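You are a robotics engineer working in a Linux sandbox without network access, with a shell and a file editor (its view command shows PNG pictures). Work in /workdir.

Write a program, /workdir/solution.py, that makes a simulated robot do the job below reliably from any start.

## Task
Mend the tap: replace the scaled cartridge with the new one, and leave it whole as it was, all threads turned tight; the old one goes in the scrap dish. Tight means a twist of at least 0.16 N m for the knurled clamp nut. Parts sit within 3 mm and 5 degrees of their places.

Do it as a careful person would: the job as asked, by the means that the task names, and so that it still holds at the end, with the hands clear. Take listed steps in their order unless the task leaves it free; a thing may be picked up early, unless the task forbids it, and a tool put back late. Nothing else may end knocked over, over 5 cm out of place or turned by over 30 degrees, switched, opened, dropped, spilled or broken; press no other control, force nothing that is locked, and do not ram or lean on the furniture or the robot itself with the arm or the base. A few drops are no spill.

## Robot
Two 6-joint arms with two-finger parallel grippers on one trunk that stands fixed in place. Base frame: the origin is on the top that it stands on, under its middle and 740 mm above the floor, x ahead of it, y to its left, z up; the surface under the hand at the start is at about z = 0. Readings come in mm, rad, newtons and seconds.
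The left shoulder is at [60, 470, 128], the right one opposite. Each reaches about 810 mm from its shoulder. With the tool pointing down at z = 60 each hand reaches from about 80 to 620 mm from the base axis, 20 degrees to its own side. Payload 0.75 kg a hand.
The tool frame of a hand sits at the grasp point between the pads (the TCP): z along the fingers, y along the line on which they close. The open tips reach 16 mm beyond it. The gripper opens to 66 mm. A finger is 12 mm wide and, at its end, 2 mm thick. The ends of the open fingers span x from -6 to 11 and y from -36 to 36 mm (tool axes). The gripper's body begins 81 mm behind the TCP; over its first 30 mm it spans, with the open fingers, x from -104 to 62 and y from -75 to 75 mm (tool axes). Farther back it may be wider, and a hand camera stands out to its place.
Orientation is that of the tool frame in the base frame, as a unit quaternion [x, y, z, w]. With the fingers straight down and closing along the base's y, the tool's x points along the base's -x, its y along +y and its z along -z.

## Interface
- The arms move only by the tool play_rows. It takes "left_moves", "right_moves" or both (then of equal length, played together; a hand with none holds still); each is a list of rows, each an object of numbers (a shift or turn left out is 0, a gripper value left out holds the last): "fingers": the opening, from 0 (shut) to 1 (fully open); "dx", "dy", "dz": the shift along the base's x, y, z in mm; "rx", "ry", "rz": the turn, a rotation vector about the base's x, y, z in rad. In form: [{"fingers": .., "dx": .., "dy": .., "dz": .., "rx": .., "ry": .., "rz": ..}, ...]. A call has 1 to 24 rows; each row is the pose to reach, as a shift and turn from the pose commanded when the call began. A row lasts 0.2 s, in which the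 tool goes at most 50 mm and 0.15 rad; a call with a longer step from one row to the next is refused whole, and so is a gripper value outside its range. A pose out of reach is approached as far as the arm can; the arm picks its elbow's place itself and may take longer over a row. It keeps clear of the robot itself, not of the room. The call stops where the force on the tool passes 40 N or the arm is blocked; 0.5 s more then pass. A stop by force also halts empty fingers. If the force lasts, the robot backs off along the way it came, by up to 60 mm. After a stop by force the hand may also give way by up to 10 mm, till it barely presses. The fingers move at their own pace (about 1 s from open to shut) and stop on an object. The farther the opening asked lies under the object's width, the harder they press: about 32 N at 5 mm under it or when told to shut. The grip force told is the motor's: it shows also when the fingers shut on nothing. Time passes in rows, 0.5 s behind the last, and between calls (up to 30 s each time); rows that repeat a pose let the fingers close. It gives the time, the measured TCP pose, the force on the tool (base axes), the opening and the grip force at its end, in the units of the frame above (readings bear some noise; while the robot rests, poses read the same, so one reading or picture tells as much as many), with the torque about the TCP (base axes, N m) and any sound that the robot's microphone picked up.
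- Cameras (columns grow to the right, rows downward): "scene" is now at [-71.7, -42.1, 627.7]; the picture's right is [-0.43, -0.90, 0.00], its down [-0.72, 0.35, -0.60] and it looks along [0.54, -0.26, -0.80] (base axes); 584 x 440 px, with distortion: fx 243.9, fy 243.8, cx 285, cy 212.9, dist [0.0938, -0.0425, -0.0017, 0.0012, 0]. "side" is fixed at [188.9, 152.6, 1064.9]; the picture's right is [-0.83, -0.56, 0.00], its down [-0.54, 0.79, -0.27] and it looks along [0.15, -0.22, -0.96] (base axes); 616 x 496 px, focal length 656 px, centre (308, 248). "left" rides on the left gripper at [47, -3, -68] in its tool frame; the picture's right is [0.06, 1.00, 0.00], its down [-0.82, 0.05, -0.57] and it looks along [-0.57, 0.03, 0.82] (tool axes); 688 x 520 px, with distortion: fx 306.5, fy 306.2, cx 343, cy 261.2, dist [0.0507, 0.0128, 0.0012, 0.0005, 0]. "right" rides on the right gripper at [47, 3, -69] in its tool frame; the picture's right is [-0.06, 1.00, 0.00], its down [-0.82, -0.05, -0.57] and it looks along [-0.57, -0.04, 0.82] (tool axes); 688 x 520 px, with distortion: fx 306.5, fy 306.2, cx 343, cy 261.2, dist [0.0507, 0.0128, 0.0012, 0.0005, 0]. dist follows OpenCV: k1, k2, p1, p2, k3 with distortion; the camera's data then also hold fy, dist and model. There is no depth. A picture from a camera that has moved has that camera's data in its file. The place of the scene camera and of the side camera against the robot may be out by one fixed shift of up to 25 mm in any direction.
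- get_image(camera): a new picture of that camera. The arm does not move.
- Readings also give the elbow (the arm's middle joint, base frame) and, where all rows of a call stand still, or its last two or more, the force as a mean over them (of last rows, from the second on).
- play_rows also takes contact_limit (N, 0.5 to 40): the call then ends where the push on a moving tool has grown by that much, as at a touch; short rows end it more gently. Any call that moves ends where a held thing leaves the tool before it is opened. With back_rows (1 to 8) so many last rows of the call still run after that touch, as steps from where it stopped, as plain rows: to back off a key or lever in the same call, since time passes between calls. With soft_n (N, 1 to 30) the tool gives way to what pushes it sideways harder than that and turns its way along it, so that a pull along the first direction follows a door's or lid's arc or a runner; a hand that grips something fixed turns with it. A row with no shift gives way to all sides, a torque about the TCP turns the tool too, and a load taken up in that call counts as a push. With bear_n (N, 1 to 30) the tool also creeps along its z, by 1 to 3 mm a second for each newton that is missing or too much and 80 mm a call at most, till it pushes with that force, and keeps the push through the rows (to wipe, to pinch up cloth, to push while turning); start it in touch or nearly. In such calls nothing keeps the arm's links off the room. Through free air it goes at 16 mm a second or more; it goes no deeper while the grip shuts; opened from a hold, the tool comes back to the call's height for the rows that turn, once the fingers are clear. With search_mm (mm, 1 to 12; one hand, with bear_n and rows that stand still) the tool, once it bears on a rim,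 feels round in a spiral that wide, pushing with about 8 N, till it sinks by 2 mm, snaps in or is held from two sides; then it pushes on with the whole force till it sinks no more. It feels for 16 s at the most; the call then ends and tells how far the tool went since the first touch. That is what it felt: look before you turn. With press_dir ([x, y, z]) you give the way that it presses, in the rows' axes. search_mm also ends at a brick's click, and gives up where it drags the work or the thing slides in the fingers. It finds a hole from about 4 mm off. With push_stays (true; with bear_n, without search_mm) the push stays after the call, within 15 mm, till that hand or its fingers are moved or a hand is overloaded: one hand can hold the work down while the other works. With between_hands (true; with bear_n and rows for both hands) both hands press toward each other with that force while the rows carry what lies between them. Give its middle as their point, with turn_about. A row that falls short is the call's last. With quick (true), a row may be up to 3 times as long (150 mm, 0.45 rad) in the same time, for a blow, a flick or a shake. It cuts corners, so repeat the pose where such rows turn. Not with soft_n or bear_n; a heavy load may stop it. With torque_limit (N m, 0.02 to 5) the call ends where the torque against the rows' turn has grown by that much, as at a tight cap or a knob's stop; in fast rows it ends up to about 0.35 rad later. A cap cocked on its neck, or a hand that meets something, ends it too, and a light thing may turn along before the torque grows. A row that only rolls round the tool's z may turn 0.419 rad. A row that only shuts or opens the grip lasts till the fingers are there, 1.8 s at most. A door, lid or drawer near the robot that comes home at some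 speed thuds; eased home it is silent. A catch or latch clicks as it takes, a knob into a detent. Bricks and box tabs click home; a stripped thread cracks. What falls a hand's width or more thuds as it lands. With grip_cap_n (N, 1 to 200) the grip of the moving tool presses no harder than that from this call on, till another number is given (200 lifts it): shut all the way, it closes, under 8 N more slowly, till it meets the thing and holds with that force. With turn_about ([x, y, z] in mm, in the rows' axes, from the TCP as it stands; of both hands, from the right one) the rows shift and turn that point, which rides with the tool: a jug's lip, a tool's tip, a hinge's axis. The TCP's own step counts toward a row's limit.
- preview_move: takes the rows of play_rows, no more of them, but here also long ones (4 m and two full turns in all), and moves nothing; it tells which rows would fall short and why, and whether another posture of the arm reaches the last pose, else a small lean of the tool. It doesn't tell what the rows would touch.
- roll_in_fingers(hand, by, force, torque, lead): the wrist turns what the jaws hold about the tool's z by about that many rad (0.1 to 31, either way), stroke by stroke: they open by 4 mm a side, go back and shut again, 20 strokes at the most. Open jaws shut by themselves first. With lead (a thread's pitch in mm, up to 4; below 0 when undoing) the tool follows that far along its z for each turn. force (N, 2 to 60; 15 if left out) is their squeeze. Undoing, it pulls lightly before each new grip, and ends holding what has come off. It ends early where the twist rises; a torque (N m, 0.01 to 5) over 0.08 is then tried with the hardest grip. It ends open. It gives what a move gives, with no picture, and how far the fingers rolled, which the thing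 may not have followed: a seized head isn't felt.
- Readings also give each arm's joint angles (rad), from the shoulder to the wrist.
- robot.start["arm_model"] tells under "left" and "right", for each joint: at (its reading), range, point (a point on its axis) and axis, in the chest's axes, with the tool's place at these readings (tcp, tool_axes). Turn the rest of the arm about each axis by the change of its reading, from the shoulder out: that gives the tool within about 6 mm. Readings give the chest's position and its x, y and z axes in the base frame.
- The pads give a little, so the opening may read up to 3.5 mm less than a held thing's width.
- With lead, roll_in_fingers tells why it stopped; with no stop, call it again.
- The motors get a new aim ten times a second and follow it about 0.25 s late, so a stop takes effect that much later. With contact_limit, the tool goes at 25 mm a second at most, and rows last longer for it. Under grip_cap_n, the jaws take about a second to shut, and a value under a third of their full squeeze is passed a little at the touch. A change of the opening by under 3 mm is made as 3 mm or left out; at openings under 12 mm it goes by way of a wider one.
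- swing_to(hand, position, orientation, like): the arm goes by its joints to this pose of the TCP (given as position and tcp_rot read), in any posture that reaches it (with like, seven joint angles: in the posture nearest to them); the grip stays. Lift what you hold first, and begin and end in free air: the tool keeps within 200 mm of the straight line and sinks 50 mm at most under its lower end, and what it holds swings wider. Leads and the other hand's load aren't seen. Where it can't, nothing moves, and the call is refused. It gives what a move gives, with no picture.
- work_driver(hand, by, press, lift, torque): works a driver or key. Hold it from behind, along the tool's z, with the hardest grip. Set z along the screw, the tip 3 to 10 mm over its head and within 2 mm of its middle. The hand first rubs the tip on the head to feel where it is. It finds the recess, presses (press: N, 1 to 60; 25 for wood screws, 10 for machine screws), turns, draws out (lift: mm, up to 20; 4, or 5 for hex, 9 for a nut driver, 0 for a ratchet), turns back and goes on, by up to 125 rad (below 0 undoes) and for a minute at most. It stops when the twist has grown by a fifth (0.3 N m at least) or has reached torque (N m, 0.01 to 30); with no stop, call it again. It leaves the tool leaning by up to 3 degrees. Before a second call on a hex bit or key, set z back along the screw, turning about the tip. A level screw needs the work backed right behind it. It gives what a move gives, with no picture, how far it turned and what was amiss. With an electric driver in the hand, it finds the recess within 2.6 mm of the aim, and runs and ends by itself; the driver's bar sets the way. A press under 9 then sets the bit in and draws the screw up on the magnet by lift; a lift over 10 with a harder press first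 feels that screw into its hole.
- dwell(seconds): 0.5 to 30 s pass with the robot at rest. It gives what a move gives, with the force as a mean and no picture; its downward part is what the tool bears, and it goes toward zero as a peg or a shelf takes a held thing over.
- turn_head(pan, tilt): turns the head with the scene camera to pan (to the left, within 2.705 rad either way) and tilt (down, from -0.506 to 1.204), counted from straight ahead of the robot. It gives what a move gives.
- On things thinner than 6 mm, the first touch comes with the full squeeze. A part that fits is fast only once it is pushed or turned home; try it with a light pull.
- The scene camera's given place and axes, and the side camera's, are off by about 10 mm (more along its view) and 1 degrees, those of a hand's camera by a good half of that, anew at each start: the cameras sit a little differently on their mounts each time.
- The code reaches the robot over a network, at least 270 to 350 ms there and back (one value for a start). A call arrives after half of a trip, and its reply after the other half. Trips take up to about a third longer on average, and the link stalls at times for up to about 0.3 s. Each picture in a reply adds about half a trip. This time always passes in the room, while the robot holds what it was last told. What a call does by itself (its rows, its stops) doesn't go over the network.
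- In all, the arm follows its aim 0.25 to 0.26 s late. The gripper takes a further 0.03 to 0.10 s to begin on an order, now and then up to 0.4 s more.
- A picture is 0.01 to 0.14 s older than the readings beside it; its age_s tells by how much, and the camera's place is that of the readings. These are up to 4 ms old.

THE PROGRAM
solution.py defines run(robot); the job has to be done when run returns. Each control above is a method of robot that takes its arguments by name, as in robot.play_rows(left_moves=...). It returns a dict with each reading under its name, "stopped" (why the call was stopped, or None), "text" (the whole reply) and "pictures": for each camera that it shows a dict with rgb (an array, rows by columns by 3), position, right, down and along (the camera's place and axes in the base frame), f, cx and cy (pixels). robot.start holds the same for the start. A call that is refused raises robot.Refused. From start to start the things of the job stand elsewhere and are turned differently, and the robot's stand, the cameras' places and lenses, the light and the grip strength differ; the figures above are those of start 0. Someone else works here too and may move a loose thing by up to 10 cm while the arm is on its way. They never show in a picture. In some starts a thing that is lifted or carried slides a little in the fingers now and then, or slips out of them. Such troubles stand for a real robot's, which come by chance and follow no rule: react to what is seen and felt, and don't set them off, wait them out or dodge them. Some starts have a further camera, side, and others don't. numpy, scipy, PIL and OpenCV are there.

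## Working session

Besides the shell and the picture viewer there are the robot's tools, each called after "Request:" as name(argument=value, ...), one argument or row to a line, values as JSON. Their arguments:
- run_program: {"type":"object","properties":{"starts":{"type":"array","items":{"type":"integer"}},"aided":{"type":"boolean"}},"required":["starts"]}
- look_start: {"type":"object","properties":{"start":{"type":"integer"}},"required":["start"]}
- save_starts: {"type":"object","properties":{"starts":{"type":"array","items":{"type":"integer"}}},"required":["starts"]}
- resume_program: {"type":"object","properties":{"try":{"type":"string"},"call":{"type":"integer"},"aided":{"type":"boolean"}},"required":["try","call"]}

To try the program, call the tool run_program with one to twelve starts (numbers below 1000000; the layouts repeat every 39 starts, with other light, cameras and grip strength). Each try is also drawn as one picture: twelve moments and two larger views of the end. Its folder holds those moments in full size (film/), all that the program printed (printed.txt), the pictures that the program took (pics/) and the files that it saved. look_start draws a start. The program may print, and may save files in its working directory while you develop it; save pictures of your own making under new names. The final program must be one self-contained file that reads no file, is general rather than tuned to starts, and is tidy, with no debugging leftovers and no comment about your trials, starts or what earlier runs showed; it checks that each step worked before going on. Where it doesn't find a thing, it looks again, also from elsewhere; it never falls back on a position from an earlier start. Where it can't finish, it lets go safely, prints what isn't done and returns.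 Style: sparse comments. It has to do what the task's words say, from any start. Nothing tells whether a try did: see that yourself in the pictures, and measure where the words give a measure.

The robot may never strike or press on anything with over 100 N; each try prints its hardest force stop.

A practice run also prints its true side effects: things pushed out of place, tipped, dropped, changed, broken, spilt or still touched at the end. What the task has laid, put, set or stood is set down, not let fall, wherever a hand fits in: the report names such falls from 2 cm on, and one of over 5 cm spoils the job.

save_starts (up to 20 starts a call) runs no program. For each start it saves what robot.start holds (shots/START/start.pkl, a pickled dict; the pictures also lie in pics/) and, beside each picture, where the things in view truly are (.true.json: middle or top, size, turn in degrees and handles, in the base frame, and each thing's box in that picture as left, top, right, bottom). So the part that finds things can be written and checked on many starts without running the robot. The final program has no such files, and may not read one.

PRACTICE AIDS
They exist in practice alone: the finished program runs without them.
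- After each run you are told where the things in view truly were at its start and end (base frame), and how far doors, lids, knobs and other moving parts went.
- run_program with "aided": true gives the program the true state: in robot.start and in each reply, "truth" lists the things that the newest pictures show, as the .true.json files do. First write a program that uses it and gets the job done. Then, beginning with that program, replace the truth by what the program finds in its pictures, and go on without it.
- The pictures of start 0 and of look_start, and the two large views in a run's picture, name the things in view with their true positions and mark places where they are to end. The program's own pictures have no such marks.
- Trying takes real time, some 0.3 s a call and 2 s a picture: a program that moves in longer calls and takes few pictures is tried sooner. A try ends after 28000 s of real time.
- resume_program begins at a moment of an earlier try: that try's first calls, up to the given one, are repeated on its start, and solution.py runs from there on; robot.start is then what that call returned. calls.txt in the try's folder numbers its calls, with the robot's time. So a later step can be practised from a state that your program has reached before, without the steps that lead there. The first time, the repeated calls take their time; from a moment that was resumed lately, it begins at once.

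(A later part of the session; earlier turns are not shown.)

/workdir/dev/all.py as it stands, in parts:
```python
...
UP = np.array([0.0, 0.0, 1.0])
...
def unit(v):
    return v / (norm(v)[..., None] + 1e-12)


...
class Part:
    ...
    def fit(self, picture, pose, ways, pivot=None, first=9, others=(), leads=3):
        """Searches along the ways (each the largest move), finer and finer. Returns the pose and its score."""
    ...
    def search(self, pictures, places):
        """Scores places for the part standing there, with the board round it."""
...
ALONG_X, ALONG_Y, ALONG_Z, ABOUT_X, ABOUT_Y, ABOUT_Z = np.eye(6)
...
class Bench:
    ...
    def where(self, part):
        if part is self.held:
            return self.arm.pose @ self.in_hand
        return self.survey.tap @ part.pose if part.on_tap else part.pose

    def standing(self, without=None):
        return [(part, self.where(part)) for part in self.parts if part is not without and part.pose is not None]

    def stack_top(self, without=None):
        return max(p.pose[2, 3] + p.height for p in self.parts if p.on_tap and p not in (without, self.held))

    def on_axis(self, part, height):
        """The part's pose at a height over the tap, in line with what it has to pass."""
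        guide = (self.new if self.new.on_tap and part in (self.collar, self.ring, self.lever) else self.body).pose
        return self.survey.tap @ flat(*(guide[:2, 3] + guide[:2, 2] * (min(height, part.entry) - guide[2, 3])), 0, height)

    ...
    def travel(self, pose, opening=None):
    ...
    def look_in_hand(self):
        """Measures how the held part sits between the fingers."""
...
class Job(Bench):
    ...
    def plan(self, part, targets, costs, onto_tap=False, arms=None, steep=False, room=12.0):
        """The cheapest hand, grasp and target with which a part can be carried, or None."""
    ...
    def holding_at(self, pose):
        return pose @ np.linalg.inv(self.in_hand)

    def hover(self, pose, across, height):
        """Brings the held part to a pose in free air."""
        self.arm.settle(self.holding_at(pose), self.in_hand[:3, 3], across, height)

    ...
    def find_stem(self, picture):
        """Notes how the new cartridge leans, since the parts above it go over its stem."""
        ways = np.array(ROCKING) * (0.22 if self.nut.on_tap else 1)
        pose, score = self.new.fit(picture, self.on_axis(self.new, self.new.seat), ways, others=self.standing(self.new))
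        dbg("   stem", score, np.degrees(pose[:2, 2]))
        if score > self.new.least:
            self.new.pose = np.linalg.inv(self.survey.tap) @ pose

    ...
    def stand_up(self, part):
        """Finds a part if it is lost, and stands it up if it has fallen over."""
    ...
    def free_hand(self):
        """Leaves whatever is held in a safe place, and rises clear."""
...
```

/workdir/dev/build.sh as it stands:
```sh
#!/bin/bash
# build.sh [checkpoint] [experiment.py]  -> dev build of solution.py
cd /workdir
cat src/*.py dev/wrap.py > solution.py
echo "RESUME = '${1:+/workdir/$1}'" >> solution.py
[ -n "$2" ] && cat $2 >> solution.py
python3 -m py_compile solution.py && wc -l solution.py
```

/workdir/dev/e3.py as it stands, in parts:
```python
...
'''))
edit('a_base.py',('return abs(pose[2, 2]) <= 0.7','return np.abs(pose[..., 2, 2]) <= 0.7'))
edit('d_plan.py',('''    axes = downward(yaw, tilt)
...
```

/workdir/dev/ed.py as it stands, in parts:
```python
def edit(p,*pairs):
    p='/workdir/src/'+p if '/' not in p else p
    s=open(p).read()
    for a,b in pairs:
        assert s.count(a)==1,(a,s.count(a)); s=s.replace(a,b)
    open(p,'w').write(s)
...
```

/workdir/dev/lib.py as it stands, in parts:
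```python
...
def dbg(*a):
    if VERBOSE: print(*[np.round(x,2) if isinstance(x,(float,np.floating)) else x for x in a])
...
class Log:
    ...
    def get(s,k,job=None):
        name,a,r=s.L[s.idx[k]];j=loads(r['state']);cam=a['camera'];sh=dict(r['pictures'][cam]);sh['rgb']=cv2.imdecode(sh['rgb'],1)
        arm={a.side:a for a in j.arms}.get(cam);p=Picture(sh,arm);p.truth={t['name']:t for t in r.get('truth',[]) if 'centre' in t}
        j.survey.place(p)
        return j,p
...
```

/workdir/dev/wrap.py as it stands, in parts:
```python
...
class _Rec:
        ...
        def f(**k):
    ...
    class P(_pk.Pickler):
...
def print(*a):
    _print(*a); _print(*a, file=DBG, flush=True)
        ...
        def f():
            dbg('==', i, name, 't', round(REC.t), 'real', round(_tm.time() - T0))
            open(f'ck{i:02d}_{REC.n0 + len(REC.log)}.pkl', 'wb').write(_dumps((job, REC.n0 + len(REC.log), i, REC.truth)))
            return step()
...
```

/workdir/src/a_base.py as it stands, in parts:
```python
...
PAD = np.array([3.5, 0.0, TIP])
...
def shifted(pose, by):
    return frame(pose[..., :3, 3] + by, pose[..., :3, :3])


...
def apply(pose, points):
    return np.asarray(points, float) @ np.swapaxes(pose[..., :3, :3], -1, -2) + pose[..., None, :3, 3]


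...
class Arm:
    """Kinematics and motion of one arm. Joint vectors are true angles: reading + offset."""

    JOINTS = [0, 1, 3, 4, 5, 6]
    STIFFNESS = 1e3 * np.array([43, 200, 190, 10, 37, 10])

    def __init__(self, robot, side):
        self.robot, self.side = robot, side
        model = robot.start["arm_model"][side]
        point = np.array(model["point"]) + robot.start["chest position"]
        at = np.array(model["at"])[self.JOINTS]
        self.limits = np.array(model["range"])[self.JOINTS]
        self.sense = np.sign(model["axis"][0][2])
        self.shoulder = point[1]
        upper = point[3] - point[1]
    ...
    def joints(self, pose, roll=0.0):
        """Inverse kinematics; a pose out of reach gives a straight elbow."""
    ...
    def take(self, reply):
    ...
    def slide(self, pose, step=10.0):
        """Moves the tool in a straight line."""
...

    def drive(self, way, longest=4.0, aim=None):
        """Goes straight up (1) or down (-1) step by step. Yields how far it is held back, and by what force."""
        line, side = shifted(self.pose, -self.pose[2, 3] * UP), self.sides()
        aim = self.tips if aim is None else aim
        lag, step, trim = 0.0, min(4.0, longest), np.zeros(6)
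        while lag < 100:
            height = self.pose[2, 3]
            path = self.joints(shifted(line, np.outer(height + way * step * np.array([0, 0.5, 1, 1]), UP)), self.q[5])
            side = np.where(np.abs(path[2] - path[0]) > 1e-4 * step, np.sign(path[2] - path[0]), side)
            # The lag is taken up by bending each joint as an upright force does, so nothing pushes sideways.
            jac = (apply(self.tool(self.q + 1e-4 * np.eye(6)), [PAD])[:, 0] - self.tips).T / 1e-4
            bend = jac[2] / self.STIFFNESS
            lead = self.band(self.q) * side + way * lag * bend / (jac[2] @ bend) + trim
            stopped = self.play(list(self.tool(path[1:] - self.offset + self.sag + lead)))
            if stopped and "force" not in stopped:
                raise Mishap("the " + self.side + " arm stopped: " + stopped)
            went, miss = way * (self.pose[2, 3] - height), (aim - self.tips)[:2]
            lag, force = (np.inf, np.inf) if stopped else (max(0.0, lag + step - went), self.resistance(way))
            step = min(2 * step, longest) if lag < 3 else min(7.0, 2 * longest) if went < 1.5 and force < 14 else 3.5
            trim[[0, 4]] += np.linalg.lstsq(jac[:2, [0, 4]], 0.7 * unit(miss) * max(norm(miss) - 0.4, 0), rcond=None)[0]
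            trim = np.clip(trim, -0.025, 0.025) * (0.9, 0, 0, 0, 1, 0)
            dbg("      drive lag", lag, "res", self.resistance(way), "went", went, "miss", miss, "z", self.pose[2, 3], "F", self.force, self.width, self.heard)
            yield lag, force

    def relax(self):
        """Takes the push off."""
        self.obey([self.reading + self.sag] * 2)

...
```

View /workdir/dev/m.png

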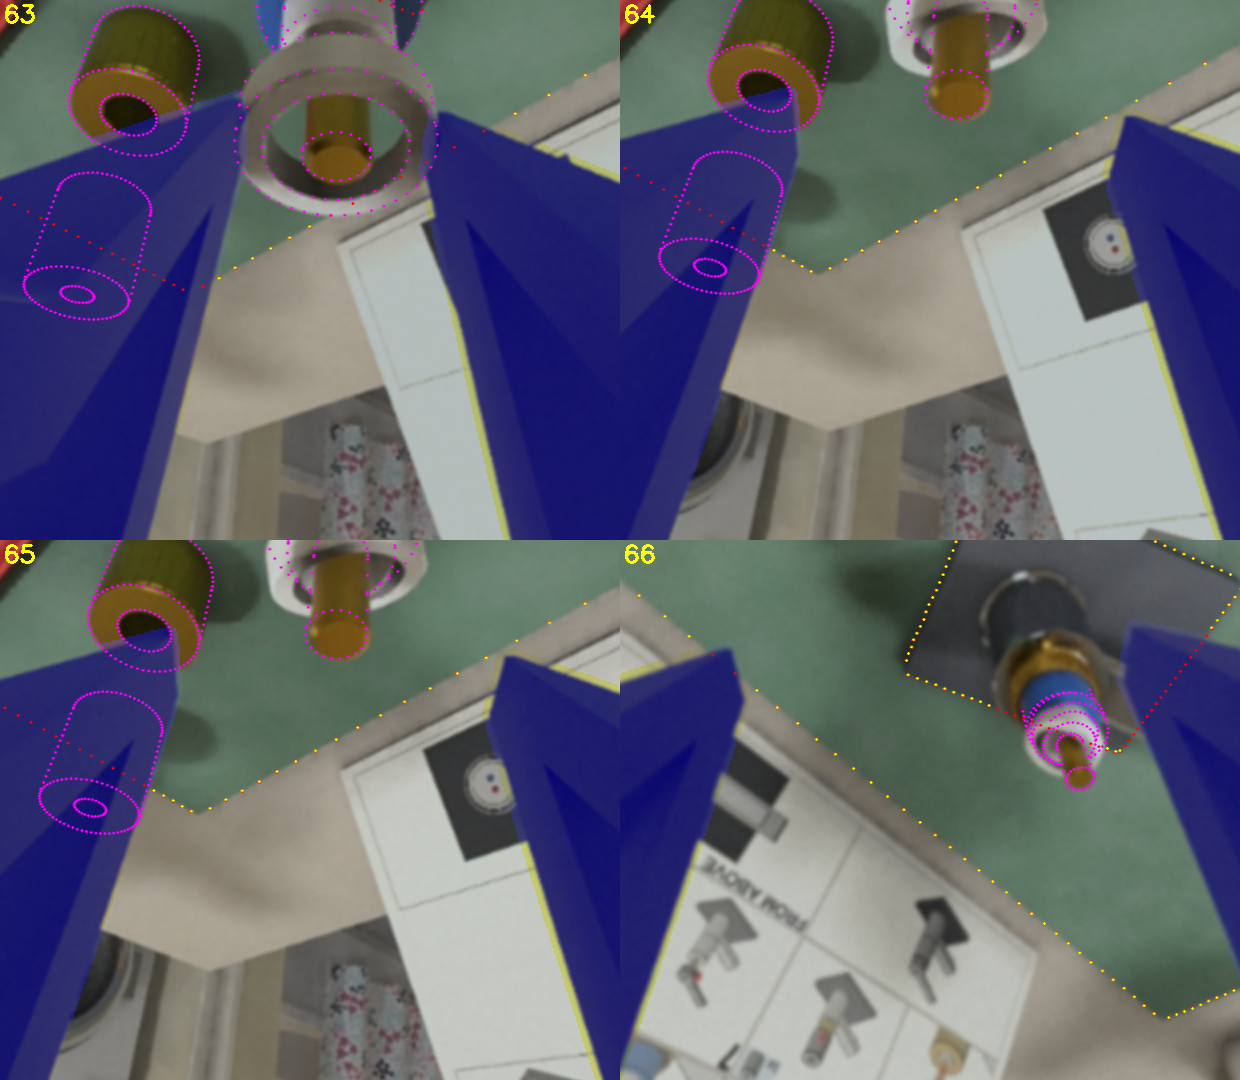

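```bash
cd /workdir/dev && cat t22.py; cat > t24.py <<'E'
from lib import *
import re,os
from multiprocessing import Pool
def one(f):
    L=open(f).read().split('\n');on=False;k=None;rows=[]
    for l in L:
        if '== 8' in l and k is None: on=True
        if on and 'drive' in l:
            kk=int(re.search(r'p(\d+)',l)[1])
            if k is None: k=kk
            if kk==k: rows.append(l)
        if '== 9' in l: break
    if k is None: return
    run=f.split('/')[-2];G=Log(run);j,p=G.get(k)
    j.picture=lambda arm=None:p
    j.look_in_hand()
    tool=j.arm.pose;x=unit(tool[:3,0]*(1,1,0));y=np.cross(UP,x)
    pose=j.where(j.new)
    q,s=j.new.fit(p,pose,[2.5*ALONG_X,2.5*ALONG_Y],others=j.standing(j.new))
    d=(q-pose)[:3,3]
    hz=j.where(j.collar)[2,3]-tool[2,3]
    pr=[]
    for l in rows:
        m=re.search(r'res (\S+) went \S+ miss \[(.*?)\] z (\S+)',l);ms=np.array(m[2].split(),float)
        pr.append((float(m[3])+hz,float(m[1]),-ms@x[:2],-ms@y[:2]))
    pr=np.array(pr);i=np.argsort(pr[:,0])
    ex,ey=[np.interp(148.5,pr[i,0],pr[i,c]) for c in(2,3)]
    caught=((pr[:,0]>138)&(pr[:,1]>7)).any()
    return f"{run:14s} p{k} {j.arm.side:5s} tilt {np.degrees(np.arccos(-tool[2,2])):4.0f} inhand {j.in_hand[:3,3]} boss off x {d@x:5.2f} y {d@y:5.2f} s {s:.2f} hand off x {ex:5.2f} y {ey:5.2f} net x {ex-d@x:5.2f} y {ey-d@y:5.2f} {'CAUGHT' if caught else ''}"
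fs=[f for a in sys.argv[1:] for f in sorted(glob.glob(f'/workdir/runs/{a}*/dbg.txt'))]
def safe(f):
    try: return one(f)
    except Exception as e: return f+repr(e)
with Pool(4) as P:
    for r in P.map(safe,fs):
        if r: print(r)
E
python3 t24.py 02 03
```

```text
import re,glob,sys,os,numpy as np
name=sys.argv[1]
for d in sorted(sum([glob.glob(f'/workdir/runs/{p}*') for p in sys.argv[2:]],[])):
    f=d+'/dbg.txt' if os.path.exists(d+'/dbg.txt') else d+'/printed.txt'
    L=open(f).read().split('\n');i=[k for k,l in enumerate(L) if f'plan {name} fit_on' in l]
    if not i: continue
    out=[];off=0
    for l in L[i[0]:]:
        if '==' in l or ' turn ' in l: break
        m=re.search(r'in hand \[(.*?)\] \[(.*?)\]',l)
        if m:
            x,y,z=map(float,m[1].split());t=np.arcsin(-np.radians(float(m[2].split()[0])));off=z*np.cos(t)+x*np.sin(t)
            if out: out.append('|')
        m=re.search(r'res (\S+) went (\S+) miss \[(.*?)\] z (\S+) F \[(.*?)\]',l)
        if m:
            ms=[float(x) for x in m[3].split()]
            out.append(f"{float(m[4])-off:.0f}:{float(m[1]):.0f}/{np.hypot(*ms):.1f}")
        m=re.search(r'measure '+name+r' outline (\S+).* at \[(.*?)\]',l)
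        if m: last=m[2].split()[2]
    if out: print(d.split('/')[3][2:].replace('_start','/'),re.search(r'\[(.*?)\]',L[i[0]])[1].split()[1],' '.join(out)[:330],'->',last)
/workdir/runs/020_start2/dbg.txtEOFError('Ran out of input')
/workdir/runs/020_start6/dbg.txtEOFError('Ran out of input')
022_start2     p20 left  tilt    0 inhand [ 1.09  0.02 22.87] boss off x -0.18 y -0.05 s 0.69 hand off x  0.24 y  0.17 net x  0.43 y  0.22 
/workdir/runs/023_start42/dbg.txtEOFError('Ran out of input')
/workdir/runs/023_start67/dbg.txtEOFError('Ran out of input')
/workdir/runs/025_start44/dbg.txtEOFError('Ran out of input')
/workdir/runs/025_start78/dbg.txtEOFError('Ran out of input')
026_start59    p8 left  tilt    4 inhand [ 2.51  0.39 23.62] boss off x  0.21 y -0.05 s 0.68 hand off x -0.97 y  0.43 net x -1.19 y  0.48 
027_start103   p63 right tilt    5 inhand [ 2.74 -0.3  20.76] boss off x  0.17 y  0.13 s 0.63 hand off x -0.60 y -0.37 net x -0.76 y -0.50 
027_start111   p72 left  tilt   15 inhand [ 6.2   0.44 24.61] boss off x -0.75 y  0.05 s 0.64 hand off x  0.03 y -0.28 net x  0.79 y -0.33 CAUGHT
027_start112   p63 left  tilt   12 inhand [ 4.07 -0.01 22.35] boss off x -0.64 y -0.29 s 0.64 hand off x -0.14 y -0.14 net x  0.49 y  0.16 CAUGHT
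027_start47    p73 left  tilt   16 inhand [ 3.95  0.12 22.07] boss off x -0.99 y -0.23 s 0.61 hand off x  2.56 y -1.11 net x  3.55 y -0.88 CAUGHT
027_start62    p63 right tilt    1 inhand [ 2.29 -0.01 21.77] boss off x  0.13 y  0.10 s 0.68 hand off x  0.07 y -1.10 net x -0.06 y -1.20 
028_start103   p16 left  tilt   16 inhand [19.19 -0.19  4.7 ] boss off x  0.00 y  0.00 s 0.00 hand off x -1.87 y  0.31 net x -1.87 y  0.31 
029_start111   p67 left  tilt   15 inhand [ 4.55  0.29 21.95] boss off x -0.65 y  0.10 s 0.64 hand off x -0.71 y  0.19 net x -0.05 y  0.09 
030_start122   p66 left  tilt    4 inhand [ 1.24  0.09 20.61] boss off x  0.50 y -0.08 s 0.65 hand off x -0.40 y  0.33 net x -0.90 y  0.41 
030_start127   p73 left  tilt    0 inhand [ 1.16  0.31 20.53] boss off x  0.09 y -0.21 s 0.69 hand off x -0.11 y -0.45 net x -0.20 y -0.24 
030_start137   p63 left  tilt    3 inhand [ 1.79  0.05 20.57] boss off x  0.07 y -0.12 s 0.66 hand off x  0.85 y  0.49 net x  0.78 y  0.61 
030_start145   p73 left  tilt    9 inhand [ 2.65 -0.01 20.64] boss off x -0.11 y  0.09 s 0.63 hand off x  0.71 y -0.46 net x  0.82 y -0.55 
030_start150   p63 left  tilt   16 inhand [ 5.   -0.03 21.13] boss off x -0.81 y -0.05 s 0.60 hand off x  0.23 y  1.34 net x  1.04 y  1.38 CAUGHT
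030_start151   p63 left  tilt   12 inhand [ 4.26  0.08 23.08] boss off x -0.54 y -0.29 s 0.61 hand off x -0.36 y -0.45 net x  0.18 y -0.16 
```

```bash
cd /workdir/dev && cat > t25.py <<'E'
import re,glob,numpy as np
R=[]
for f in glob.glob('/workdir/runs/03*/dbg.txt')+glob.glob('/workdir/runs/027*/dbg.txt'):
    prev=None
    for l in open(f):
        m=re.search(r'settle (\d+) \[(.*?)\]',l)
        if not m: prev=None;continue
        v=np.array(m[2].split(),float)
        if int(m[1])>0 and prev is not None: R.append([np.hypot(*prev[:2]),prev[2],np.hypot(*v[:2]),v[2],int(m[1])])
        prev=v
R=np.array(R)
for lo,hi in((-9,-6),(-6,-4),(-4,-2.5),(-2.5,-1)):
    s=(R[:,0]<1.2)&(R[:,1]>lo)&(R[:,1]<=hi)&(np.abs(R[:,3]-R[:,1])>0.5)
    if s.sum(): print(lo,hi,s.sum(),'lat',np.percentile(R[s,2],[50,80,95]).round(2),'z',np.percentile(R[s,3],[5,20,50,80,95]).round(2))
E
python3 t25.py; awk '/== 8/{f=1} f' ../runs/030_start150/dbg.txt | grep settle | sed -n 5,16p
```

```text
-9 -6 50 lat [0.69 1.17 1.84] z [-3.36 -1.84 -0.8   1.09  2.67]
-6 -4 102 lat [0.82 1.14 1.47] z [-2.68 -1.43 -0.76 -0.25  0.91]
-4 -2.5 81 lat [0.63 1.01 1.25] z [-2.21 -1.38 -0.52  0.31  1.72]
-2.5 -1 19 lat [0.38 0.77 1.85] z [-3.6  -1.07 -0.51  0.08  0.89]
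 259 p60        settle 0 [-0.21 -0.16 -1.28] [ 0.07 -0.14 -0.23]
 264 p62        settle 0 [0.94 0.93 3.91] [-0.63 -0.65 -0.42]
 264 p62        settle 0 [  0.94   0.93 -19.09] [-0.63 -0.65 -0.42]
 265 p62        settle 1 [ 0.12  0.33 -3.25] [ 0.15  0.31 -0.08]
 266 p63        settle 0 [ 0.18  0.33 -9.62] [0.14 0.32 0.02]
 267 p63        settle 1 [ 0.53  0.3  -3.79] [-0.1   0.2   0.12]
 268 p63        settle 2 [ 0.87 -0.27 -0.11] [ 0.17 -0.4   0.06]
 269 p63        settle 3 [ 0.39 -1.11 -0.4 ] [-0.04 -0.26  0.01]
 270 p63        settle 4 [-2.32 -0.14 -0.61] [ 0.31  0.46 -0.01]
 271 p63        settle 5 [-0.71 -0.86 -0.2 ] [-0.01  0.25 -0.05]
 272 p63        settle 6 [ 0.43 -0.45 -0.29] [ 0.04  0.11 -0.13]
 296 p67        settle 0 [-0.88  0.02  2.18] [ 0.06 -0.05  0.19]
```

```bash
cd /workdir && for f in runs/030*/dbg.txt runs/027*/dbg.txt; do echo $f $(grep " stem " $f | sed 's/.*stem [0-9.]* //' | tr '\n' ' '); done; grep -h "measure old cartridge" runs/030*/dbg.txt | sed 's/.*tilt//' | cut -c1-18 | awk 'NR%9==1' | tr '\n' ' '; ls dev/x*.py; cat $(ls -t dev/x*.py | head -1)
```

```text
runs/030_start122/dbg.txt [-0.7 -1.55] [-1.16 -0.08] [-1.91 0.57] [-2.81 -0.29] [-1.5 0.79] [-1.5 0.91]
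runs/030_start127/dbg.txt [-0.74 0.24] [-0.96 0.34] [-1.25 0.77] [-0.42 0.42] [-0.68 -0.34] [-0.42 0.43]
runs/030_start137/dbg.txt [ 0. -0.22] [-0.87 0.74] [-0.77 0.99] [-0.7 0.42] [-0.77 0.83] [-0.42 0.57]
runs/030_start145/dbg.txt [-0.7 1.4] [-1.03 1.99] [-0.05 1.38] [-0.14 1.13] [-0.09 1.7 ] [-0.23 1.36]
runs/030_start150/dbg.txt [-0.9 -0.59]
runs/030_start151/dbg.txt [-0.69 -0.28] [-0.55 0.9 ] [-0.46 1.01] [-0.91 0.83] [-0.77 0.83] [-0.68 0.8 ]
runs/027_start103/dbg.txt [-0.45 -0.41] [-0.75 -1.12] [-0.68 -0.88] [-0.57 -0.79] [-0.91 -0.36] [-0.59 -0.57]
runs/027_start111/dbg.txt [-0.54 -1.25] [-0.62 0.2 ]
runs/027_start112/dbg.txt [-0.22 0.21] [-0.12 0.53] [-0.08 0.68] [-0.57 0.57] [-1. 0.23] [-0.88 0.26]
runs/027_start47/dbg.txt [-0.67 0.33] [-0.75 0.16] [-0.45 0.1 ] [-0.57 0.35] [-0.44 0.42] [-0.45 0.23]
runs/027_start62/dbg.txt [-0.45 -0.08] [-0.7 -0.5] [-0.68 -0.68] [-0.65 -0.67] [-0.78 -1.01] [-0.88 -0.54]
 [-0.12 -1.14] spi  [ 0.49 -0.79] spi  [0. 0.] spin 0.0   [ 0.56 -0.42] spi  [0.56 0.25] spin   [0. 0.] spin 0.0   [-0.24  0.24] spi  [-0.25  0.59] spi dev/x1.py
dev/x2.py
dev/x20.py
dev/x3.py
dev/x4.py
def topple(job, part):
    arm, yaw, tilt, spot = job.plan(part, *job.free_spots(part))
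    job.take(part, arm, yaw, tilt)
    spots, costs = job.any_spots(part)
    keep = upright(spots); spots, costs = spots[keep], costs[keep]
    y = job.in_hand[1, :3]
    spots = shifted(spots @ frame(rotation=from_rotvec(-y * 1.05)), 50 * UP)
    good = job.can_stand(spots, 12.0)
    dbg('topple', good.sum())
    spot = spots[np.argmin(costs + 1e4 * ~good + 0.5 * norm(spots[:, :3, 3] - job.survey.board[:3, 3]))]
    job.travel(job.holding_at(shifted(spot, 70 * UP)))
    arm.slide(job.holding_at(spot))
    arm.grip(66)
    arm.slide(shifted(arm.pose, 70 * UP))
    job.held = None; part.pose = flat(*spot[:2, 3], 0, 8); part.lost = True
    for v in job.viewpoints(arm, spot[:3, 3] * (1, 1, 0), 5):
        job.travel(v); job.take_in(job.picture(arm)); tru(part)
    return True
def _steps2(job):
    out = []
    for part in (job.nut, job.shroud, job.new):
        out += [('topple', partial(topple, job, part)), ('right', lambda part=part: job.stand_up(part) or True)]
    return [None] * 0 + out
def _steps(job):
    return [('x', None)] * 7 + _steps2(job)
```

```bash
cd /workdir && cp -r src src_bak30 && cat > /tmp/e.py <<'E'
import sys; sys.path.insert(0,'/workdir/dev')
from ed import *
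edit('a_base.py',
('''    def drive(self, way, longest=4.0, aim=None):
        """Goes straight up (1) or down (-1) step by step. Yields how far it is held back, and by what force."""
''','''    def drive(self, way, longest=4.0, aim=None, stirring=bool):
        """Goes straight up (1) or down (-1) step by step. Yields how far it is held back, and by what force."""
'''),
('''            path = self.joints(shifted(line, np.outer(height + way * step * np.array([0, 0.5, 1, 1]), UP)), self.q[5])
            side = np.where(np.abs(path[2] - path[0]) > 1e-4 * step, np.sign(path[2] - path[0]), side)
''','''            wobble = self.STIR if stirring() else np.zeros((3, 6))
            shares = np.r_[np.linspace(0, 1, len(wobble)), 1]
            path = self.joints(shifted(line, np.outer(height + way * step * shares, UP)), self.q[5])
            side = np.where(np.abs(path[-1] - path[0]) > 1e-4 * step, np.sign(path[-1] - path[0]), side)
'''),
('path[1:] - self.offset + self.sag + lead)))','path[1:] - self.offset + self.sag + lead + wobble)))'),
('''    STIFFNESS = 1e3 * np.array([43, 200, 190, 10, 37, 10])
''','''    STIFFNESS = 1e3 * np.array([43, 200, 190, 10, 37, 10])
    STIR = 0.018 * np.array([(0, 0, 0, a, b, 0) for a, b in ((1, 1), (-1, 1), (-1, 0), (-1, -1), (1, -1), (1, 0), (0, 0), (0, 0))])
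'''))
E
cat dev/ed.py; python3 /tmp/e.py; cat > dev/x21.py <<'E'
def trial(job, off, mode):
    part = job.collar
    if not job.held:
        job.stand_up(part)
        job.take(part, *job.plan(part, job.on_axis(part, part.seat)[None], np.zeros(1), True)[:3])
        job.travel(job.holding_at(job.on_axis(part, job.stack_top() + 10)))
        job.look_in_hand()
        job.hover(job.on_axis(part, job.stack_top() + 10), 2.0, 6.0)
    arm = job.arm
    job.hover(job.on_axis(part, part.entry + 10), 1.5, 4.0)
    job.find_stem(job.look_in_hand())
    x = unit(arm.pose[:3, 0] * (1, 1, 0)); y = np.cross(UP, x)
    aim = shifted(job.on_axis(part, part.entry + 3), off[0] * x + off[1] * y)
    job.hover(aim, 0.4, 1.5)
    top = part.entry + {1: 9, 2: 0, 0: -99}[mode]
    out = []
    for _, force in arm.drive(-1, 2.0, apply(job.holding_at(aim), [PAD])[0], lambda: part.entry - 7 < job.where(part)[2, 3] < top):
        h = job.where(part)[2, 3]; d = (job.where(part) - job.on_axis(part, h))[:3, 3]
        out.append(f'{h:.1f}:{force:.0f}/{d @ x:.1f},{d @ y:.1f}')
        if force > 7 or h < part.seat + 1: break
    arm.relax()
    arm.slide(shifted(arm.pose, (part.entry + 12 - job.where(part)[2, 3]) * UP))
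    job.look_in_hand()
    lean = np.degrees(job.where(part)[:3, 2] @ x)
    print('TRIAL', off, mode, ' '.join(out), 'lean', round(lean, 1))
    if abs(lean) > 9:
        arm.slide(shifted(arm.pose, 25 * UP)); job.free_hand()
def trials(job):
    for mode in (2, 1):
        for off in ((1.6, 0), (-1.6, 0), (0, 1.6), (1.3, -1.3), (-1.3, 1.3), (2.3, 0)):
            trial(job, off, mode)
    return True
def _steps(job):
    return [('x', None)] * 8 + [('trials', partial(trials, job))]
E
dev/build.sh runs/030_start150/ck08_253.pkl dev/x21.py; sed -n 250,256p runs/030_start150/calls.txt | cut -c1-150
```

```text
def edit(p,*pairs):
    p='/workdir/src/'+p if '/' not in p else p
    s=open(p).read()
    for a,b in pairs:
        assert s.count(a)==1,(a,s.count(a)); s=s.replace(a,b)
    open(p,'w').write(s)
def between(p,a,b,new):
    p='/workdir/src/'+p if '/' not in p else p
    s=open(p).read();i=s.index(a);j=s.index(b,i+1) if b else len(s)
    open(p,'w').write(s[:i]+new+s[j:])
1845 solution.py
250 482.5 s play_rows
251 484.2 s play_rows
252 486.6 s play_rows
253 486.9 s get_image
254 492.7 s play_rows
255 497.1 s play_rows
256 497.5 s get_image
```

Request:
resume_program(
  try="030_start150",
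  call=253,
  aided=true,
)

```text
start 150: the program ran to its end; ended at 1356 s after 503 calls; force stops 0; side effects: mixer collar is still touched; picture: runs/031_start150/film.png
truly, at the start (base frame, mm): mixer tap body middle [337.0, -14.0, 62.0], turned -65.0 degrees; new cartridge middle [444.0, -160.0, 45.0], turned -152.0 degrees; chrome shroud middle [351.0, -44.0, 129.0], turned -65.0 degrees; tap lever middle [336.0, -11.0, 179.0], turned -65.0 degrees; scrap dish top [267.0, -228.0, 12.0], turned -90.0 degrees; scrap dish middle [267.0, -228.0, 19.0], turned -90.0 degrees; blue pyjama top middle [360.0, 542.0, 36.0], its own corners (two of the hem, then the upper outer ends) [[355.0, 621.0, 5.0], [364.0, 549.0, 5.0], [261.0, 492.0, 5.0], [436.0, 596.0, 5.0]], the middle of its top edge [338.0, 458.0, 9.0], 20% lying open; washing tub middle [350.0, 545.0, 42.0], turned 180.0 degrees; peg middle [225.0, -450.0, 8.0], turned -100.0 degrees; green work board middle [345.0, 23.0, 4.0], turned -90.0 degrees; peg tray middle [340.0, -460.0, 15.0], turned -90.0 degrees
truly, at the end (base frame, mm): mixer tap body middle [336.0, -16.0, 62.0], turned -65.0 degrees; new cartridge middle [347.0, -48.0, 137.0], turned -151.0 degrees; thrust collar middle [347.0, -49.0, 167.0], turned -55.0 degrees; heat limiter ring middle [219.0, 79.0, 12.0], turned -73.0 degrees; knurled clamp nut middle [372.0, -173.0, 29.0], turned 139.0 degrees; chrome shroud middle [418.0, -277.0, 39.0], turned -65.0 degrees; tap lever middle [204.0, -67.0, 27.0], turned -64.0 degrees; scaled cartridge middle [267.0, -227.0, 49.0], turned -66.0 degrees; scrap dish top [266.0, -228.0, 12.0], turned -90.0 degrees; green work board middle [345.0, 22.0, 4.0], turned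 -90.0 degrees; scrap dish middle [266.0, -228.0, 19.0], turned -90.0 degrees; leaflet middle [635.0, 4.0, 133.0], turned -90.0 degrees; blue pyjama top middle [360.0, 542.0, 36.0], its own corners (two of the hem, then the upper outer ends) [[355.0, 621.0, 5.0], [364.0, 549.0, 5.0], [261.0, 492.0, 5.0], [436.0, 596.0, 5.0]], the middle of its top edge [338.0, 458.0, 9.0], 20% lying open; washing tub middle [350.0, 545.0, 42.0], turned 180.0 degrees; peg tray middle [340.0, -460.0, 15.0], turned -90.0 degrees
 left hand can't reach there
TRIAL (1.6, 0) 2 151.6:-2/1.3,0.2 148.6:-2/1.2,-0.0 146.8:-3/0.6,0.0 145.0:-5/1.4,-0.1 144.7:-5/2.2,-0.4 142.6:-5/1.1,-0.2 141.4:-2/1.7,-0.2 139.9:3/1.6,-0.1 139.9:2/1.7,-0.1 139.8:2/1.7,-0.1 134.2:4/2.3,-0.4 lean -0.0
TRIAL (-1.6, 0) 2 150.7:-1/-1.3,-0.3 150.1:-5/-0.9,0.2 149.7:2/-0.8,0.0 149.4:-1/-0.6,0.0 146.2:2/-0.2,-0.1 144.2:1/-1.6,0.9 141.8:-2/-1.8,0.7 140.1:-0/-1.9,0.1 136.2:5/-1.2,0.1 134.2:7/-1.3,0.1 lean 0.7
TRIAL (0, 1.6) 2 149.6:-3/-0.3,1.6 147.2:-2/-0.3,2.0 146.8:-2/-0.5,1.1 146.9:-5/0.4,1.0 145.6:-2/-0.3,1.0 141.6:-1/-0.0,1.4 140.5:-1/0.2,1.3 138.3:-4/0.1,1.3 135.6:-0/0.1,0.8 133.4:5/0.4,0.8 lean 0.2
TRIAL (1.3, -1.3) 2 149.6:-2/1.3,-0.7 148.6:-5/1.3,-0.7 148.6:-2/0.1,-3.7 148.6:2/1.2,-3.1 147.3:1/1.5,-0.3 146.6:1/1.2,-0.9 143.9:1/1.5,-0.4 140.3:0/2.0,-0.2 138.0:2/1.8,-0.4 135.2:6/1.7,-0.3 133.5:5/2.0,-0.3 lean -0.0
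TRIAL (-1.3, 1.3) 2 150.3:-1/-0.9,1.2 150.4:-5/-0.8,1.2 149.6:2/-0.3,0.6 147.6:-2/0.6,0.5 144.3:-1/-1.5,1.3 142.1:-1/-0.8,1.5 137.6:0/-0.6,1.2 137.0:5/-0.7,1.2 136.7:8/-0.9,1.3 lean 0.8
TRIAL (2.3, 0) 2 151.9:-1/2.5,0.2 149.6:-2/2.8,0.4 149.6:0/2.7,0.4 149.5:1/2.7,0.4 149.6:0/2.6,0.3 149.1:6/2.5,0.3 149.1:7/2.7,0.3 148.9:6/3.5,0.2 146.7:9/2.1,-0.4 lean 11.2
TRIAL (1.6, 0) 1 151.1:-5/0.0,-0.5 149.8:-4/1.5,0.5 149.0:-5/1.7,-0.4 148.2:-2/1.4,-0.6 144.6:-4/1.0,0.0 140.8:-2/1.6,0.9 138.6:-1/1.8,0.3 134.5:-1/1.7,0.1 lean 0.2
TRIAL (-1.6, 0) 1 151.0:-4/-1.9,-1.1 150.1:-3/-2.9,-1.5 148.4:-5/-0.9,-1.3 147.3:-3/-1.2,-0.5 146.5:-2/-1.5,0.3 146.1:-2/-0.9,-0.2 144.8:-4/-0.3,-0.7 141.9:-0/-0.7,-0.1 141.0:2/-0.5,0.1 137.7:2/-0.5,-0.4 135.1:5/-0.6,-0.3 133.6:11/-0.9,-0.6 lean 0.6
TRIAL (0, 1.6) 1 150.4:-4/-0.8,-0.1 147.5:-4/0.4,0.0 148.0:-2/-0.8,1.9 148.8:-4/0.3,1.5 146.2:-1/1.0,0.9 143.9:1/0.7,1.3 141.0:-2/0.5,1.0 138.7:1/0.4,0.8 135.6:0/0.2,1.0 134.4:3/0.4,0.9 lean 0.3
TRIAL (1.3, -1.3) 1 149.5:-3/0.5,-2.6 148.4:-4/0.3,-0.5 148.0:-1/1.8,-1.2 148.5:-3/1.1,-1.0 144.4:-5/1.9,-0.8 142.8:-2/1.7,-1.3 138.9:-4/2.4,-0.8 138.6:1/2.4,-1.0 134.9:2/2.2,-0.9 lean -0.1
TRIAL (-1.3, 1.3) 1 151.1:-3/-1.8,-0.9 150.9:-2/-2.0,1.6 150.4:1/-2.1,1.7 147.9:-1/-0.1,0.3 148.4:-1/-0.6,0.6 145.2:0/-0.8,-0.4 141.9:-3/-0.1,-0.1 140.9:1/-0.3,0.0 137.7:2/-0.1,0.1 134.4:7/0.7,0.3 lean -0.1
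TRIAL (2.3, 0) 1 152.0:-2/0.4,-1.1 149.4:-3/2.2,-0.1 148.3:-6/2.0,-1.0 148.2:-4/2.6,-0.4 147.3:-2/2.1,-0.6 145.5:-4/2.5,-0.2 144.1:-2/2.8,-0.0 142.4:1/2.9,-0.0 139.6:1/2.8,0.0 138.4:2/2.9,-0.2 134.9:5/2.9,-0.1 lean 0.7
real 2031 cpu 40 calls 503 pics 62 t 1355
```

```bash
cd /workdir && head -c 2500 runs/031_start150/printed.txt | head -9 | cut -c1-330; grep -n -B12 "Trying" runs/031_start150/dbg.txt | cut -c1-200 | head -40; grep " stem " runs/031_start150/dbg.txt | sed 's/.*stem//' | tr '\n' ' '; grep -n " look " runs/031_start150/dbg.txt | awk 'NR%6==1' | cut -c1-90
```

```text
TRIAL (1.6, 0) 2 150.7:-4/1.8,0.6 150.7:-5/1.9,0.6 149.9:-2/1.7,0.6 148.0:-0/1.8,0.4 145.5:-2/1.3,0.3 142.8:-3/1.8,0.0 142.4:-2/1.9,0.3 142.3:3/2.4,-0.1 142.3:-1/3.0,0.2 141.4:7/2.9,-0.3 lean 32.2
TRIAL (-1.6, 0) 2 151.5:-2/-1.7,0.5 148.9:-3/-1.5,0.7 148.7:-1/-1.3,2.3 147.0:-6/-0.0,0.8 148.5:-4/-1.6,1.2 149.3:-1/-1.3,1.6 149.0:1/0.2,1.5 147.0:0/-0.8,-0.6 141.3:1/0.1,-0.3 138.8:1/-1.0,-0.3 136.6:2/-1.1,-0.1 134.0:6/-1.6,-0.1 lean -0.1
TRIAL (0, 1.6) 2 150.2:-2/-0.3,1.4 150.4:-1/-1.0,1.4 147.9:-1/0.1,1.5 149.1:-1/-0.8,4.1 149.4:-2/0.5,3.6 149.3:0/1.2,3.1 149.3:6/1.1,3.1 149.2:3/1.1,3.0 149.1:5/1.3,3.0 148.5:10/1.4,1.9 lean 0.7
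TRIAL (1.3, -1.3) 2 152.1:-1/0.2,-1.5 149.0:-3/1.1,-1.8 148.6:-3/0.4,-1.5 149.4:-2/0.9,-1.7 148.2:1/1.4,-1.2 145.8:-2/2.0,0.3 142.0:-2/2.0,-0.2 140.5:-0/2.0,-0.3 134.8:-0/1.7,-0.3 lean 0.0
TRIAL (-1.3, 1.3) 2 152.7:-3/-1.3,1.1 149.1:-3/-0.6,0.8 149.2:-1/-0.8,0.8 149.2:-0/-0.8,0.8 148.8:2/-0.4,0.7 150.8:2/-2.0,2.9 150.1:0/1.1,2.6 146.6:1/1.1,0.5 139.9:-4/0.1,-0.2 137.8:1/-0.9,0.4 135.8:7/-1.3,0.5 lean 1.2
TRIAL (2.3, 0) 2 149.3:-2/2.4,-0.4 148.4:-3/2.5,-0.3 148.6:-3/1.9,-0.6 147.9:-2/2.5,0.1 146.5:-4/3.0,-0.6 143.1:-4/4.0,-0.4 140.2:-2/3.0,-0.8 136.8:-0/3.1,-0.5 135.1:1/2.8,-0.4 135.0:4/2.8,-0.3 lean 0.7
TRIAL (1.6, 0) 1 150.7:-4/-0.5,4.3 150.6:1/1.7,4.2 150.1:-3/4.3,-1.2 149.4:-1/2.8,-0.8 147.0:-3/2.6,0.3 142.7:-4/2.8,0.0 141.0:-0/2.1,0.0 136.2:1/2.6,0.3 135.7:5/2.4,0.3 135.3:1/2.3,0.1 135.2:9/2.5,0.2 lean 6.4
TRIAL (-1.6, 0) 1 149.3:-4/-1.6,0.3 149.4:-5/-0.5,0.5 153.7:-4/-1.2,0.9 155.4:1/-0.1,-0.1 147.2:-0/-0.1,-0.8 135.6:-6/-2.4,-0.3 135.0:-0/-2.2,-0.2 lean 0.8
Trying again: the left hand can't reach there
338- 456 p27        settle 2 [ 0.03  0.46 -1.77] [ 0.16 -0.1   0.06]
339- 457 p27        settle 3 [-0.44 -0.86 -3.46] [-0.04 -0.01 -0.04]
340- 458 p27        settle 4 [-0.71 -0.51 -0.01] [0.29 0.2  0.09]
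341- 459 p27        settle 5 [ 0.02 -0.35 -1.18] [0.16 0.44 0.07]
342- 460 p27        drive lag 1.33 res -5.6 went 0.67 miss [ 0.47 -0.19] z 172.17 F [ 1.4 -2.  -3.2] 27.4 
343- 461 p27        drive lag 0.72 res -5.1 went 2.61 miss [1.19 0.65] z 169.56 F [ 2.3 -6.4 -1.8] 27.4 
344- 462 p27        drive lag 3.99 res -3.22 went -1.27 miss [-0.21 -1.72] z 170.83 F [ 2.8 -3.7 -0.3] 27.4 
345- 463 p27        drive lag 6.39 res -5.3 went 1.6 miss [ 1.49 -0.06] z 169.23 F [-5.5 10.7 -5.9] 27.4 
346- 464 p27        drive lag 10.02 res -3.07 went -0.13 miss [1.83 1.93] z 169.36 F [-1.4  1.4 -1.5] 27.4 
347- 465 p27        drive lag 13.86 res 1.13 went 0.16 miss [ 0.39 -1.23] z 169.21 F [ 4.  -6.4  4.8] 27.4 
348- 466 p27        drive lag 11.0 res -1.4 went 6.86 miss [-1.71  0.2 ] z 162.34 F [  6.  -10.8   3.1] 27.4 
349- 467 p27        drive lag 6.09 res -4.78 went 8.41 miss [-1.06 -0.56] z 153.93 F [ 1.   0.2 -2.8] 27.4 
350:Trying again: the left hand can't reach there
351:Trying again: the left hand can't reach there
352:Trying again: the left hand can't reach there
353:Trying again: the left hand can't reach there
354:Trying again: the left hand can't reach there
355:Trying again: the left hand can't reach there
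356:Trying again: the left hand can't reach there
 0.58 [-0.13 -1.11]  0.6 [-0.25 -0.36]  0.6 [ 0.93 -1.55]  0.58 [0.59 0.77]  0.6 [-0.68  2.14]  0.62 [0. 0.]  0.59 [-0.72  2.04]  0.63 [-1.33  2.5 ]  0.65 [ 0.34 -0.29]  0.65 [-1.76  1.77]  0.62 [-2.56 -0.61]  0.64 [-0.81 -0.33]  0.65 [-1.02 -1.75]  0.66 [-2.51 -3.09]  0.63 [-0.58 -2.68]  0.64 [ 0.3  -0.62]  0.63 [-1.17 -2.88]  0.65 [-1.23 -1.51]  0.63 [-0.92 -2.66]  0.64 [-2.78 -3.7 ]  0.64 [-2.32 -3.61] 2: 256 p1      look 30 30 [354.37 -42.72] 114.98 [-0.51 -0.5  -0.55 -0.31 -0.32  0.03]
58: 287 p7      look 17 17 [355.2  -42.32] 114.92 [-0.28 -0.32 -0.21 -0.65 -0.01 -0.2 ]
101: 308 p13     look 33 33 [354.63 -41.33] 114.91 [0.44 0.35 0.35 0.27 0.21 0.04]
199: 371 p19     look 33 33 [354.63 -41.34] 114.92 [ 0.12  0.01 -0.09  0.28 -0.2   0.24]
297: 434 p25     look 40 40 [354.56 -41.33] 114.94 [0.18 0.38 0.24 0.17 0.07 0.12]
381: 504 p31     look 57 58 [354.84 -42.33] 114.98 [-0.34  0.57  0.37 -0.03  0.11  0.44]
458: 546 p37     look 60 62 [354.66 -42.68] 114.86 [-0.4   0.34  0.07 -0.58 -0.12 -0.08]
551: 603 p43     look 56 61 [354.51 -43.16] 114.88 [ 0.05  0.1   0.05 -0.09  0.02 -0.08]
607: 640 p49     look 21 21 [353.6  -41.95] 114.67 [-0.18  0.05 -0.19 -0.66 -0.16 -0.4 ]
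685: 683 p55     look 59 60 [354.45 -43.43] 114.89 [-0.48  0.33  0.05 -0.34 -0.16  0.19]
776: 738 p61     look 61 62 [354.27 -43.36] 114.81 [-0.08  0.09  0.04 -0.41  0.07 -0.23]
```

```bash
cd /workdir && sed -n 322,336p runs/031_start150/dbg.txt | cut -c1-170; sed -n 350,385p runs/031_start150/dbg.txt | cut -c1-200; grep "in hand" runs/031_start150/dbg.txt | cut -c1-80 | head -24
```

```text
 450 p26     in hand [ 1.14  0.23 19.76] [-10.12   0.  ] width 27.4
 450 p26        T thrust collar [349. -43.] z [164.0, 172.0] yaw -58.0 tilt 0
TRIAL (-1.6, 0) 1 149.3:-4/-1.6,0.3 149.4:-5/-0.5,0.5 153.7:-4/-1.2,0.9 155.4:1/-0.1,-0.1 147.2:-0/-0.1,-0.8 135.6:-6/-2.4,-0.3 135.0:-0/-2.2,-0.2 lean 0.8
 450 p26        settle 0 [-1.1   2.74 -3.81] [0.83 0.26 0.02]
 451 p26        settle 1 [-0.29  1.09  5.06] [-0.42 -0.34  0.01]
 452 p26        settle 2 [ -0.55  -0.18 -11.29] [ 0.53  0.38 -0.09]
 453 p26        settle 3 [-0.03 -0.66 -2.44] [-0.19 -0.03 -0.06]
 454 p27     look 40 40 [354.55 -41.04] 114.94 [-0.28  0.27 -0.02 -0.14 -0.29  0.26]
 454 p27     measure thrust collar outline 0.65 colour 0.92 [ 0.03  0.06 -0.03] tilt [-0.03 -0.13] spin 0.0 at [353.97 -38.43 161.78]
 454 p27     measure thrust collar outline 0.66 colour 0.92 [-0.48  0.55  0.64] tilt [ 0.9  -1.62] spin 0.0 at [353.49 -37.88 162.43]
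 454 p27     measure thrust collar outline 0.65 colour 0.92 [-0.19  0.31  0.27] tilt [ 0.69 -1.3 ] spin 0.0 at [353.77 -38.12 162.05]
 454 p27     in hand [ 1.18  0.29 19.78] [-10.12   0.  ] width 27.4
 454 p27        T thrust collar [348. -40.] z [163.0, 171.0] yaw -58.0 tilt 1
 454 p27     stem 0.65 [ 0.34 -0.29]
 454 p27        settle 0 [-0.48 -3.72 -9.78] [-0.13  0.03 -0.07]
Trying again: the left hand can't reach there
Trying again: the left hand can't reach there
Trying again: the left hand can't reach there
Trying again: the left hand can't reach there
Trying again: the left hand can't reach there
Trying again: the left hand can't reach there
Trying again: the left hand can't reach there
 484 p27  == 8 trials t 884 real 844
 485 p28     look 37 37 [354.61 -41.15] 114.95 [ 0.45  0.38  0.17  0.52 -0.05  0.24]
 485 p28     measure thrust collar outline 0.66 colour 0.83 [-1.92  0.84 -5.64] tilt [0. 0.] spin 0.0 at [352.94 -40.53 135.36]
 485 p28     resync [  1.35 -12.9  -35.89   4.2   12.55   3.44]
 490 p29     look 71 72 [354.76 -42.24] 114.9 [0.12 0.28 0.13 0.03 0.01 0.08]
 490 p29     measure thrust collar outline 0.68 colour 0.83 [0.   0.35 0.  ] tilt [0. 0.] spin 0.0 at [353.09 -41.27 135.36]
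 490 p29        T thrust collar [348. -43.] z [134.0, 144.0] yaw -58.0 tilt 3
 490 p29        settle 0 [-2.98  1.06  5.04] [ 0.41 -0.43  0.45]
 491 p29        settle 1 [ 0.05 -0.29  5.5 ] [ 0.69 -0.61 -0.03]
 491 p29        settle 0 [  0.05  -0.29 -37.5 ] [ 0.69 -0.61 -0.03]
 492 p29        settle 1 [-0.02 -0.23 -1.47] [ 0.35  0.03 -0.11]
 493 p30     look 64 65 [354.78 -42.19] 114.98 [-0.55  0.4   0.18 -0.23 -0.05  0.28]
 493 p30     measure thrust collar outline 0.55 colour 0.81 [0.34 0.44 0.  ] tilt [0. 0.] spin 0.0 at [353.45 -40.79 135.36]
 493 p30        T thrust collar [348. -43.] z [134.0, 144.0] yaw -58.0 tilt 3
 493 p30        settle 0 [-0.01  0.48 -2.88] [ 0.37  0.04 -0.06]
 494 p30        settle 1 [-0.17  0.28 -2.06] [ 0.26  0.11 -0.06]
 495 p30        settle 2 [0.29 0.83 1.76] [ 0.45 -0.02 -0.07]
 496 p30        settle 3 [ 0.24 -0.16 -3.07] [-0.13  0.11 -0.05]
 497 p30        settle 4 [ 0.75 -0.05 -2.35] [-0.26  0.06 -0.05]
 498 p30        settle 5 [ 0.67 -0.12 -1.02] [-0.28  0.08 -0.05]
 499 p30     grip 28.0 22.6
 500 p30        drive lag 0.0 res 0.03 went 4.08 miss [0.11 0.05] z 159.83 F [ -9.1 -14.5  -5.8] 28.0 
 501 p30        drive lag 0.0 res 0.29 went 8.05 miss [ 0.35 -0.51] z 167.88 F [ -9.8 -14.6  -6.3] 28.0 
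 502 p30        drive lag 0.02 res 0.73 went 7.98 miss [0.82 0.14] z 175.86 F [-10.3 -15.4  -7.1] 28.0 
 504 p31     look 57 58 [354.84 -42.33] 114.98 [-0.34  0.57  0.37 -0.03  0.11  0.44]
 504 p31     measure thrust collar outline 0.57 colour 0.83 [ 0.52  0.42 -2.71] tilt [-0.28 -0.13] spin 0.0 at [353.98 -40.94 181.21]
 504 p31     measure thrust collar outline 0.58 colour 0.83 [-0.36 -0.37  0.6 ] tilt [0.84 1.5 ] spin 0.0 at [353.62 -41.31 181.8 ]
 504 p31     measure thrust collar outline 0.58 colour 0.83 [-0.88 -1.29  2.63] tilt [2.  3.2] spin 0.0 at [353.1  -42.23 183.83]
 504 p31     in hand [ 3.08 -0.19 23.08] [-0.47  0.16] width 28.0
 264 p3      in hand [ 3.96  0.11 20.86] [-15.72   0.16] width 28.6
 266 p4      in hand [ 4.09  0.17 20.84] [-15.72   0.16] width 28.6
 268 p5      in hand [ 4.03  0.01 20.9 ] [-15.72   0.16] width 28.6
 283 p6      in hand [-1.79  0.58 22.56] [18.13  0.16] width 28.6
 287 p7      in hand [-0.09  0.09 19.77] [18.13  0.16] width 28.6
 304 p11     in hand [ 2.23  0.11 20.55] [-15.61   0.  ] width 27.5
 306 p12     in hand [ 2.23  0.17 20.42] [-15.61   0.  ] width 27.5
 308 p13     in hand [ 2.5   0.23 19.98] [-15.61   0.  ] width 27.5
 332 p14     in hand [ 2.44  0.16 19.97] [-15.61   0.  ] width 27.5
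 333 p15     in hand [ 2.44  0.16 19.97] [-15.61   0.  ] width 27.5
 348 p16     in hand [ 2.44  0.   19.67] [-15.61   0.  ] width 27.5
 350 p17     in hand [ 2.48  0.03 19.59] [-15.61   0.  ] width 27.5
 369 p18     in hand [ 3.02 -0.06 18.13] [-15.61   0.  ] width 27.4
 371 p19     in hand [ 2.92  0.07 18.41] [-15.61   0.  ] width 27.4
 387 p20     in hand [ 2.37  0.2  19.25] [-15.61   0.  ] width 27.4
 390 p21     in hand [ 2.44  0.18 19.19] [-15.61   0.  ] width 27.4
 404 p22     in hand [ 2.86 -0.08 18.04] [-15.61   0.  ] width 27.4
 408 p23     in hand [ 2.86 -0.04 18.04] [-15.61   0.  ] width 27.4
 431 p24     in hand [ 1.25  0.24 19.87] [-10.12   0.  ] width 27.4
 434 p25     in hand [ 1.14  0.22 19.66] [-10.12   0.  ] width 27.4
 450 p26     in hand [ 1.14  0.23 19.76] [-10.12   0.  ] width 27.4
 454 p27     in hand [ 1.18  0.29 19.78] [-10.12   0.  ] width 27.4
 504 p31     in hand [ 3.08 -0.19 23.08] [-0.47  0.16] width 28.0
 506 p32     in hand [ 3.08 -0.23 23.08] [-0.47  0.16] width 28.0
```

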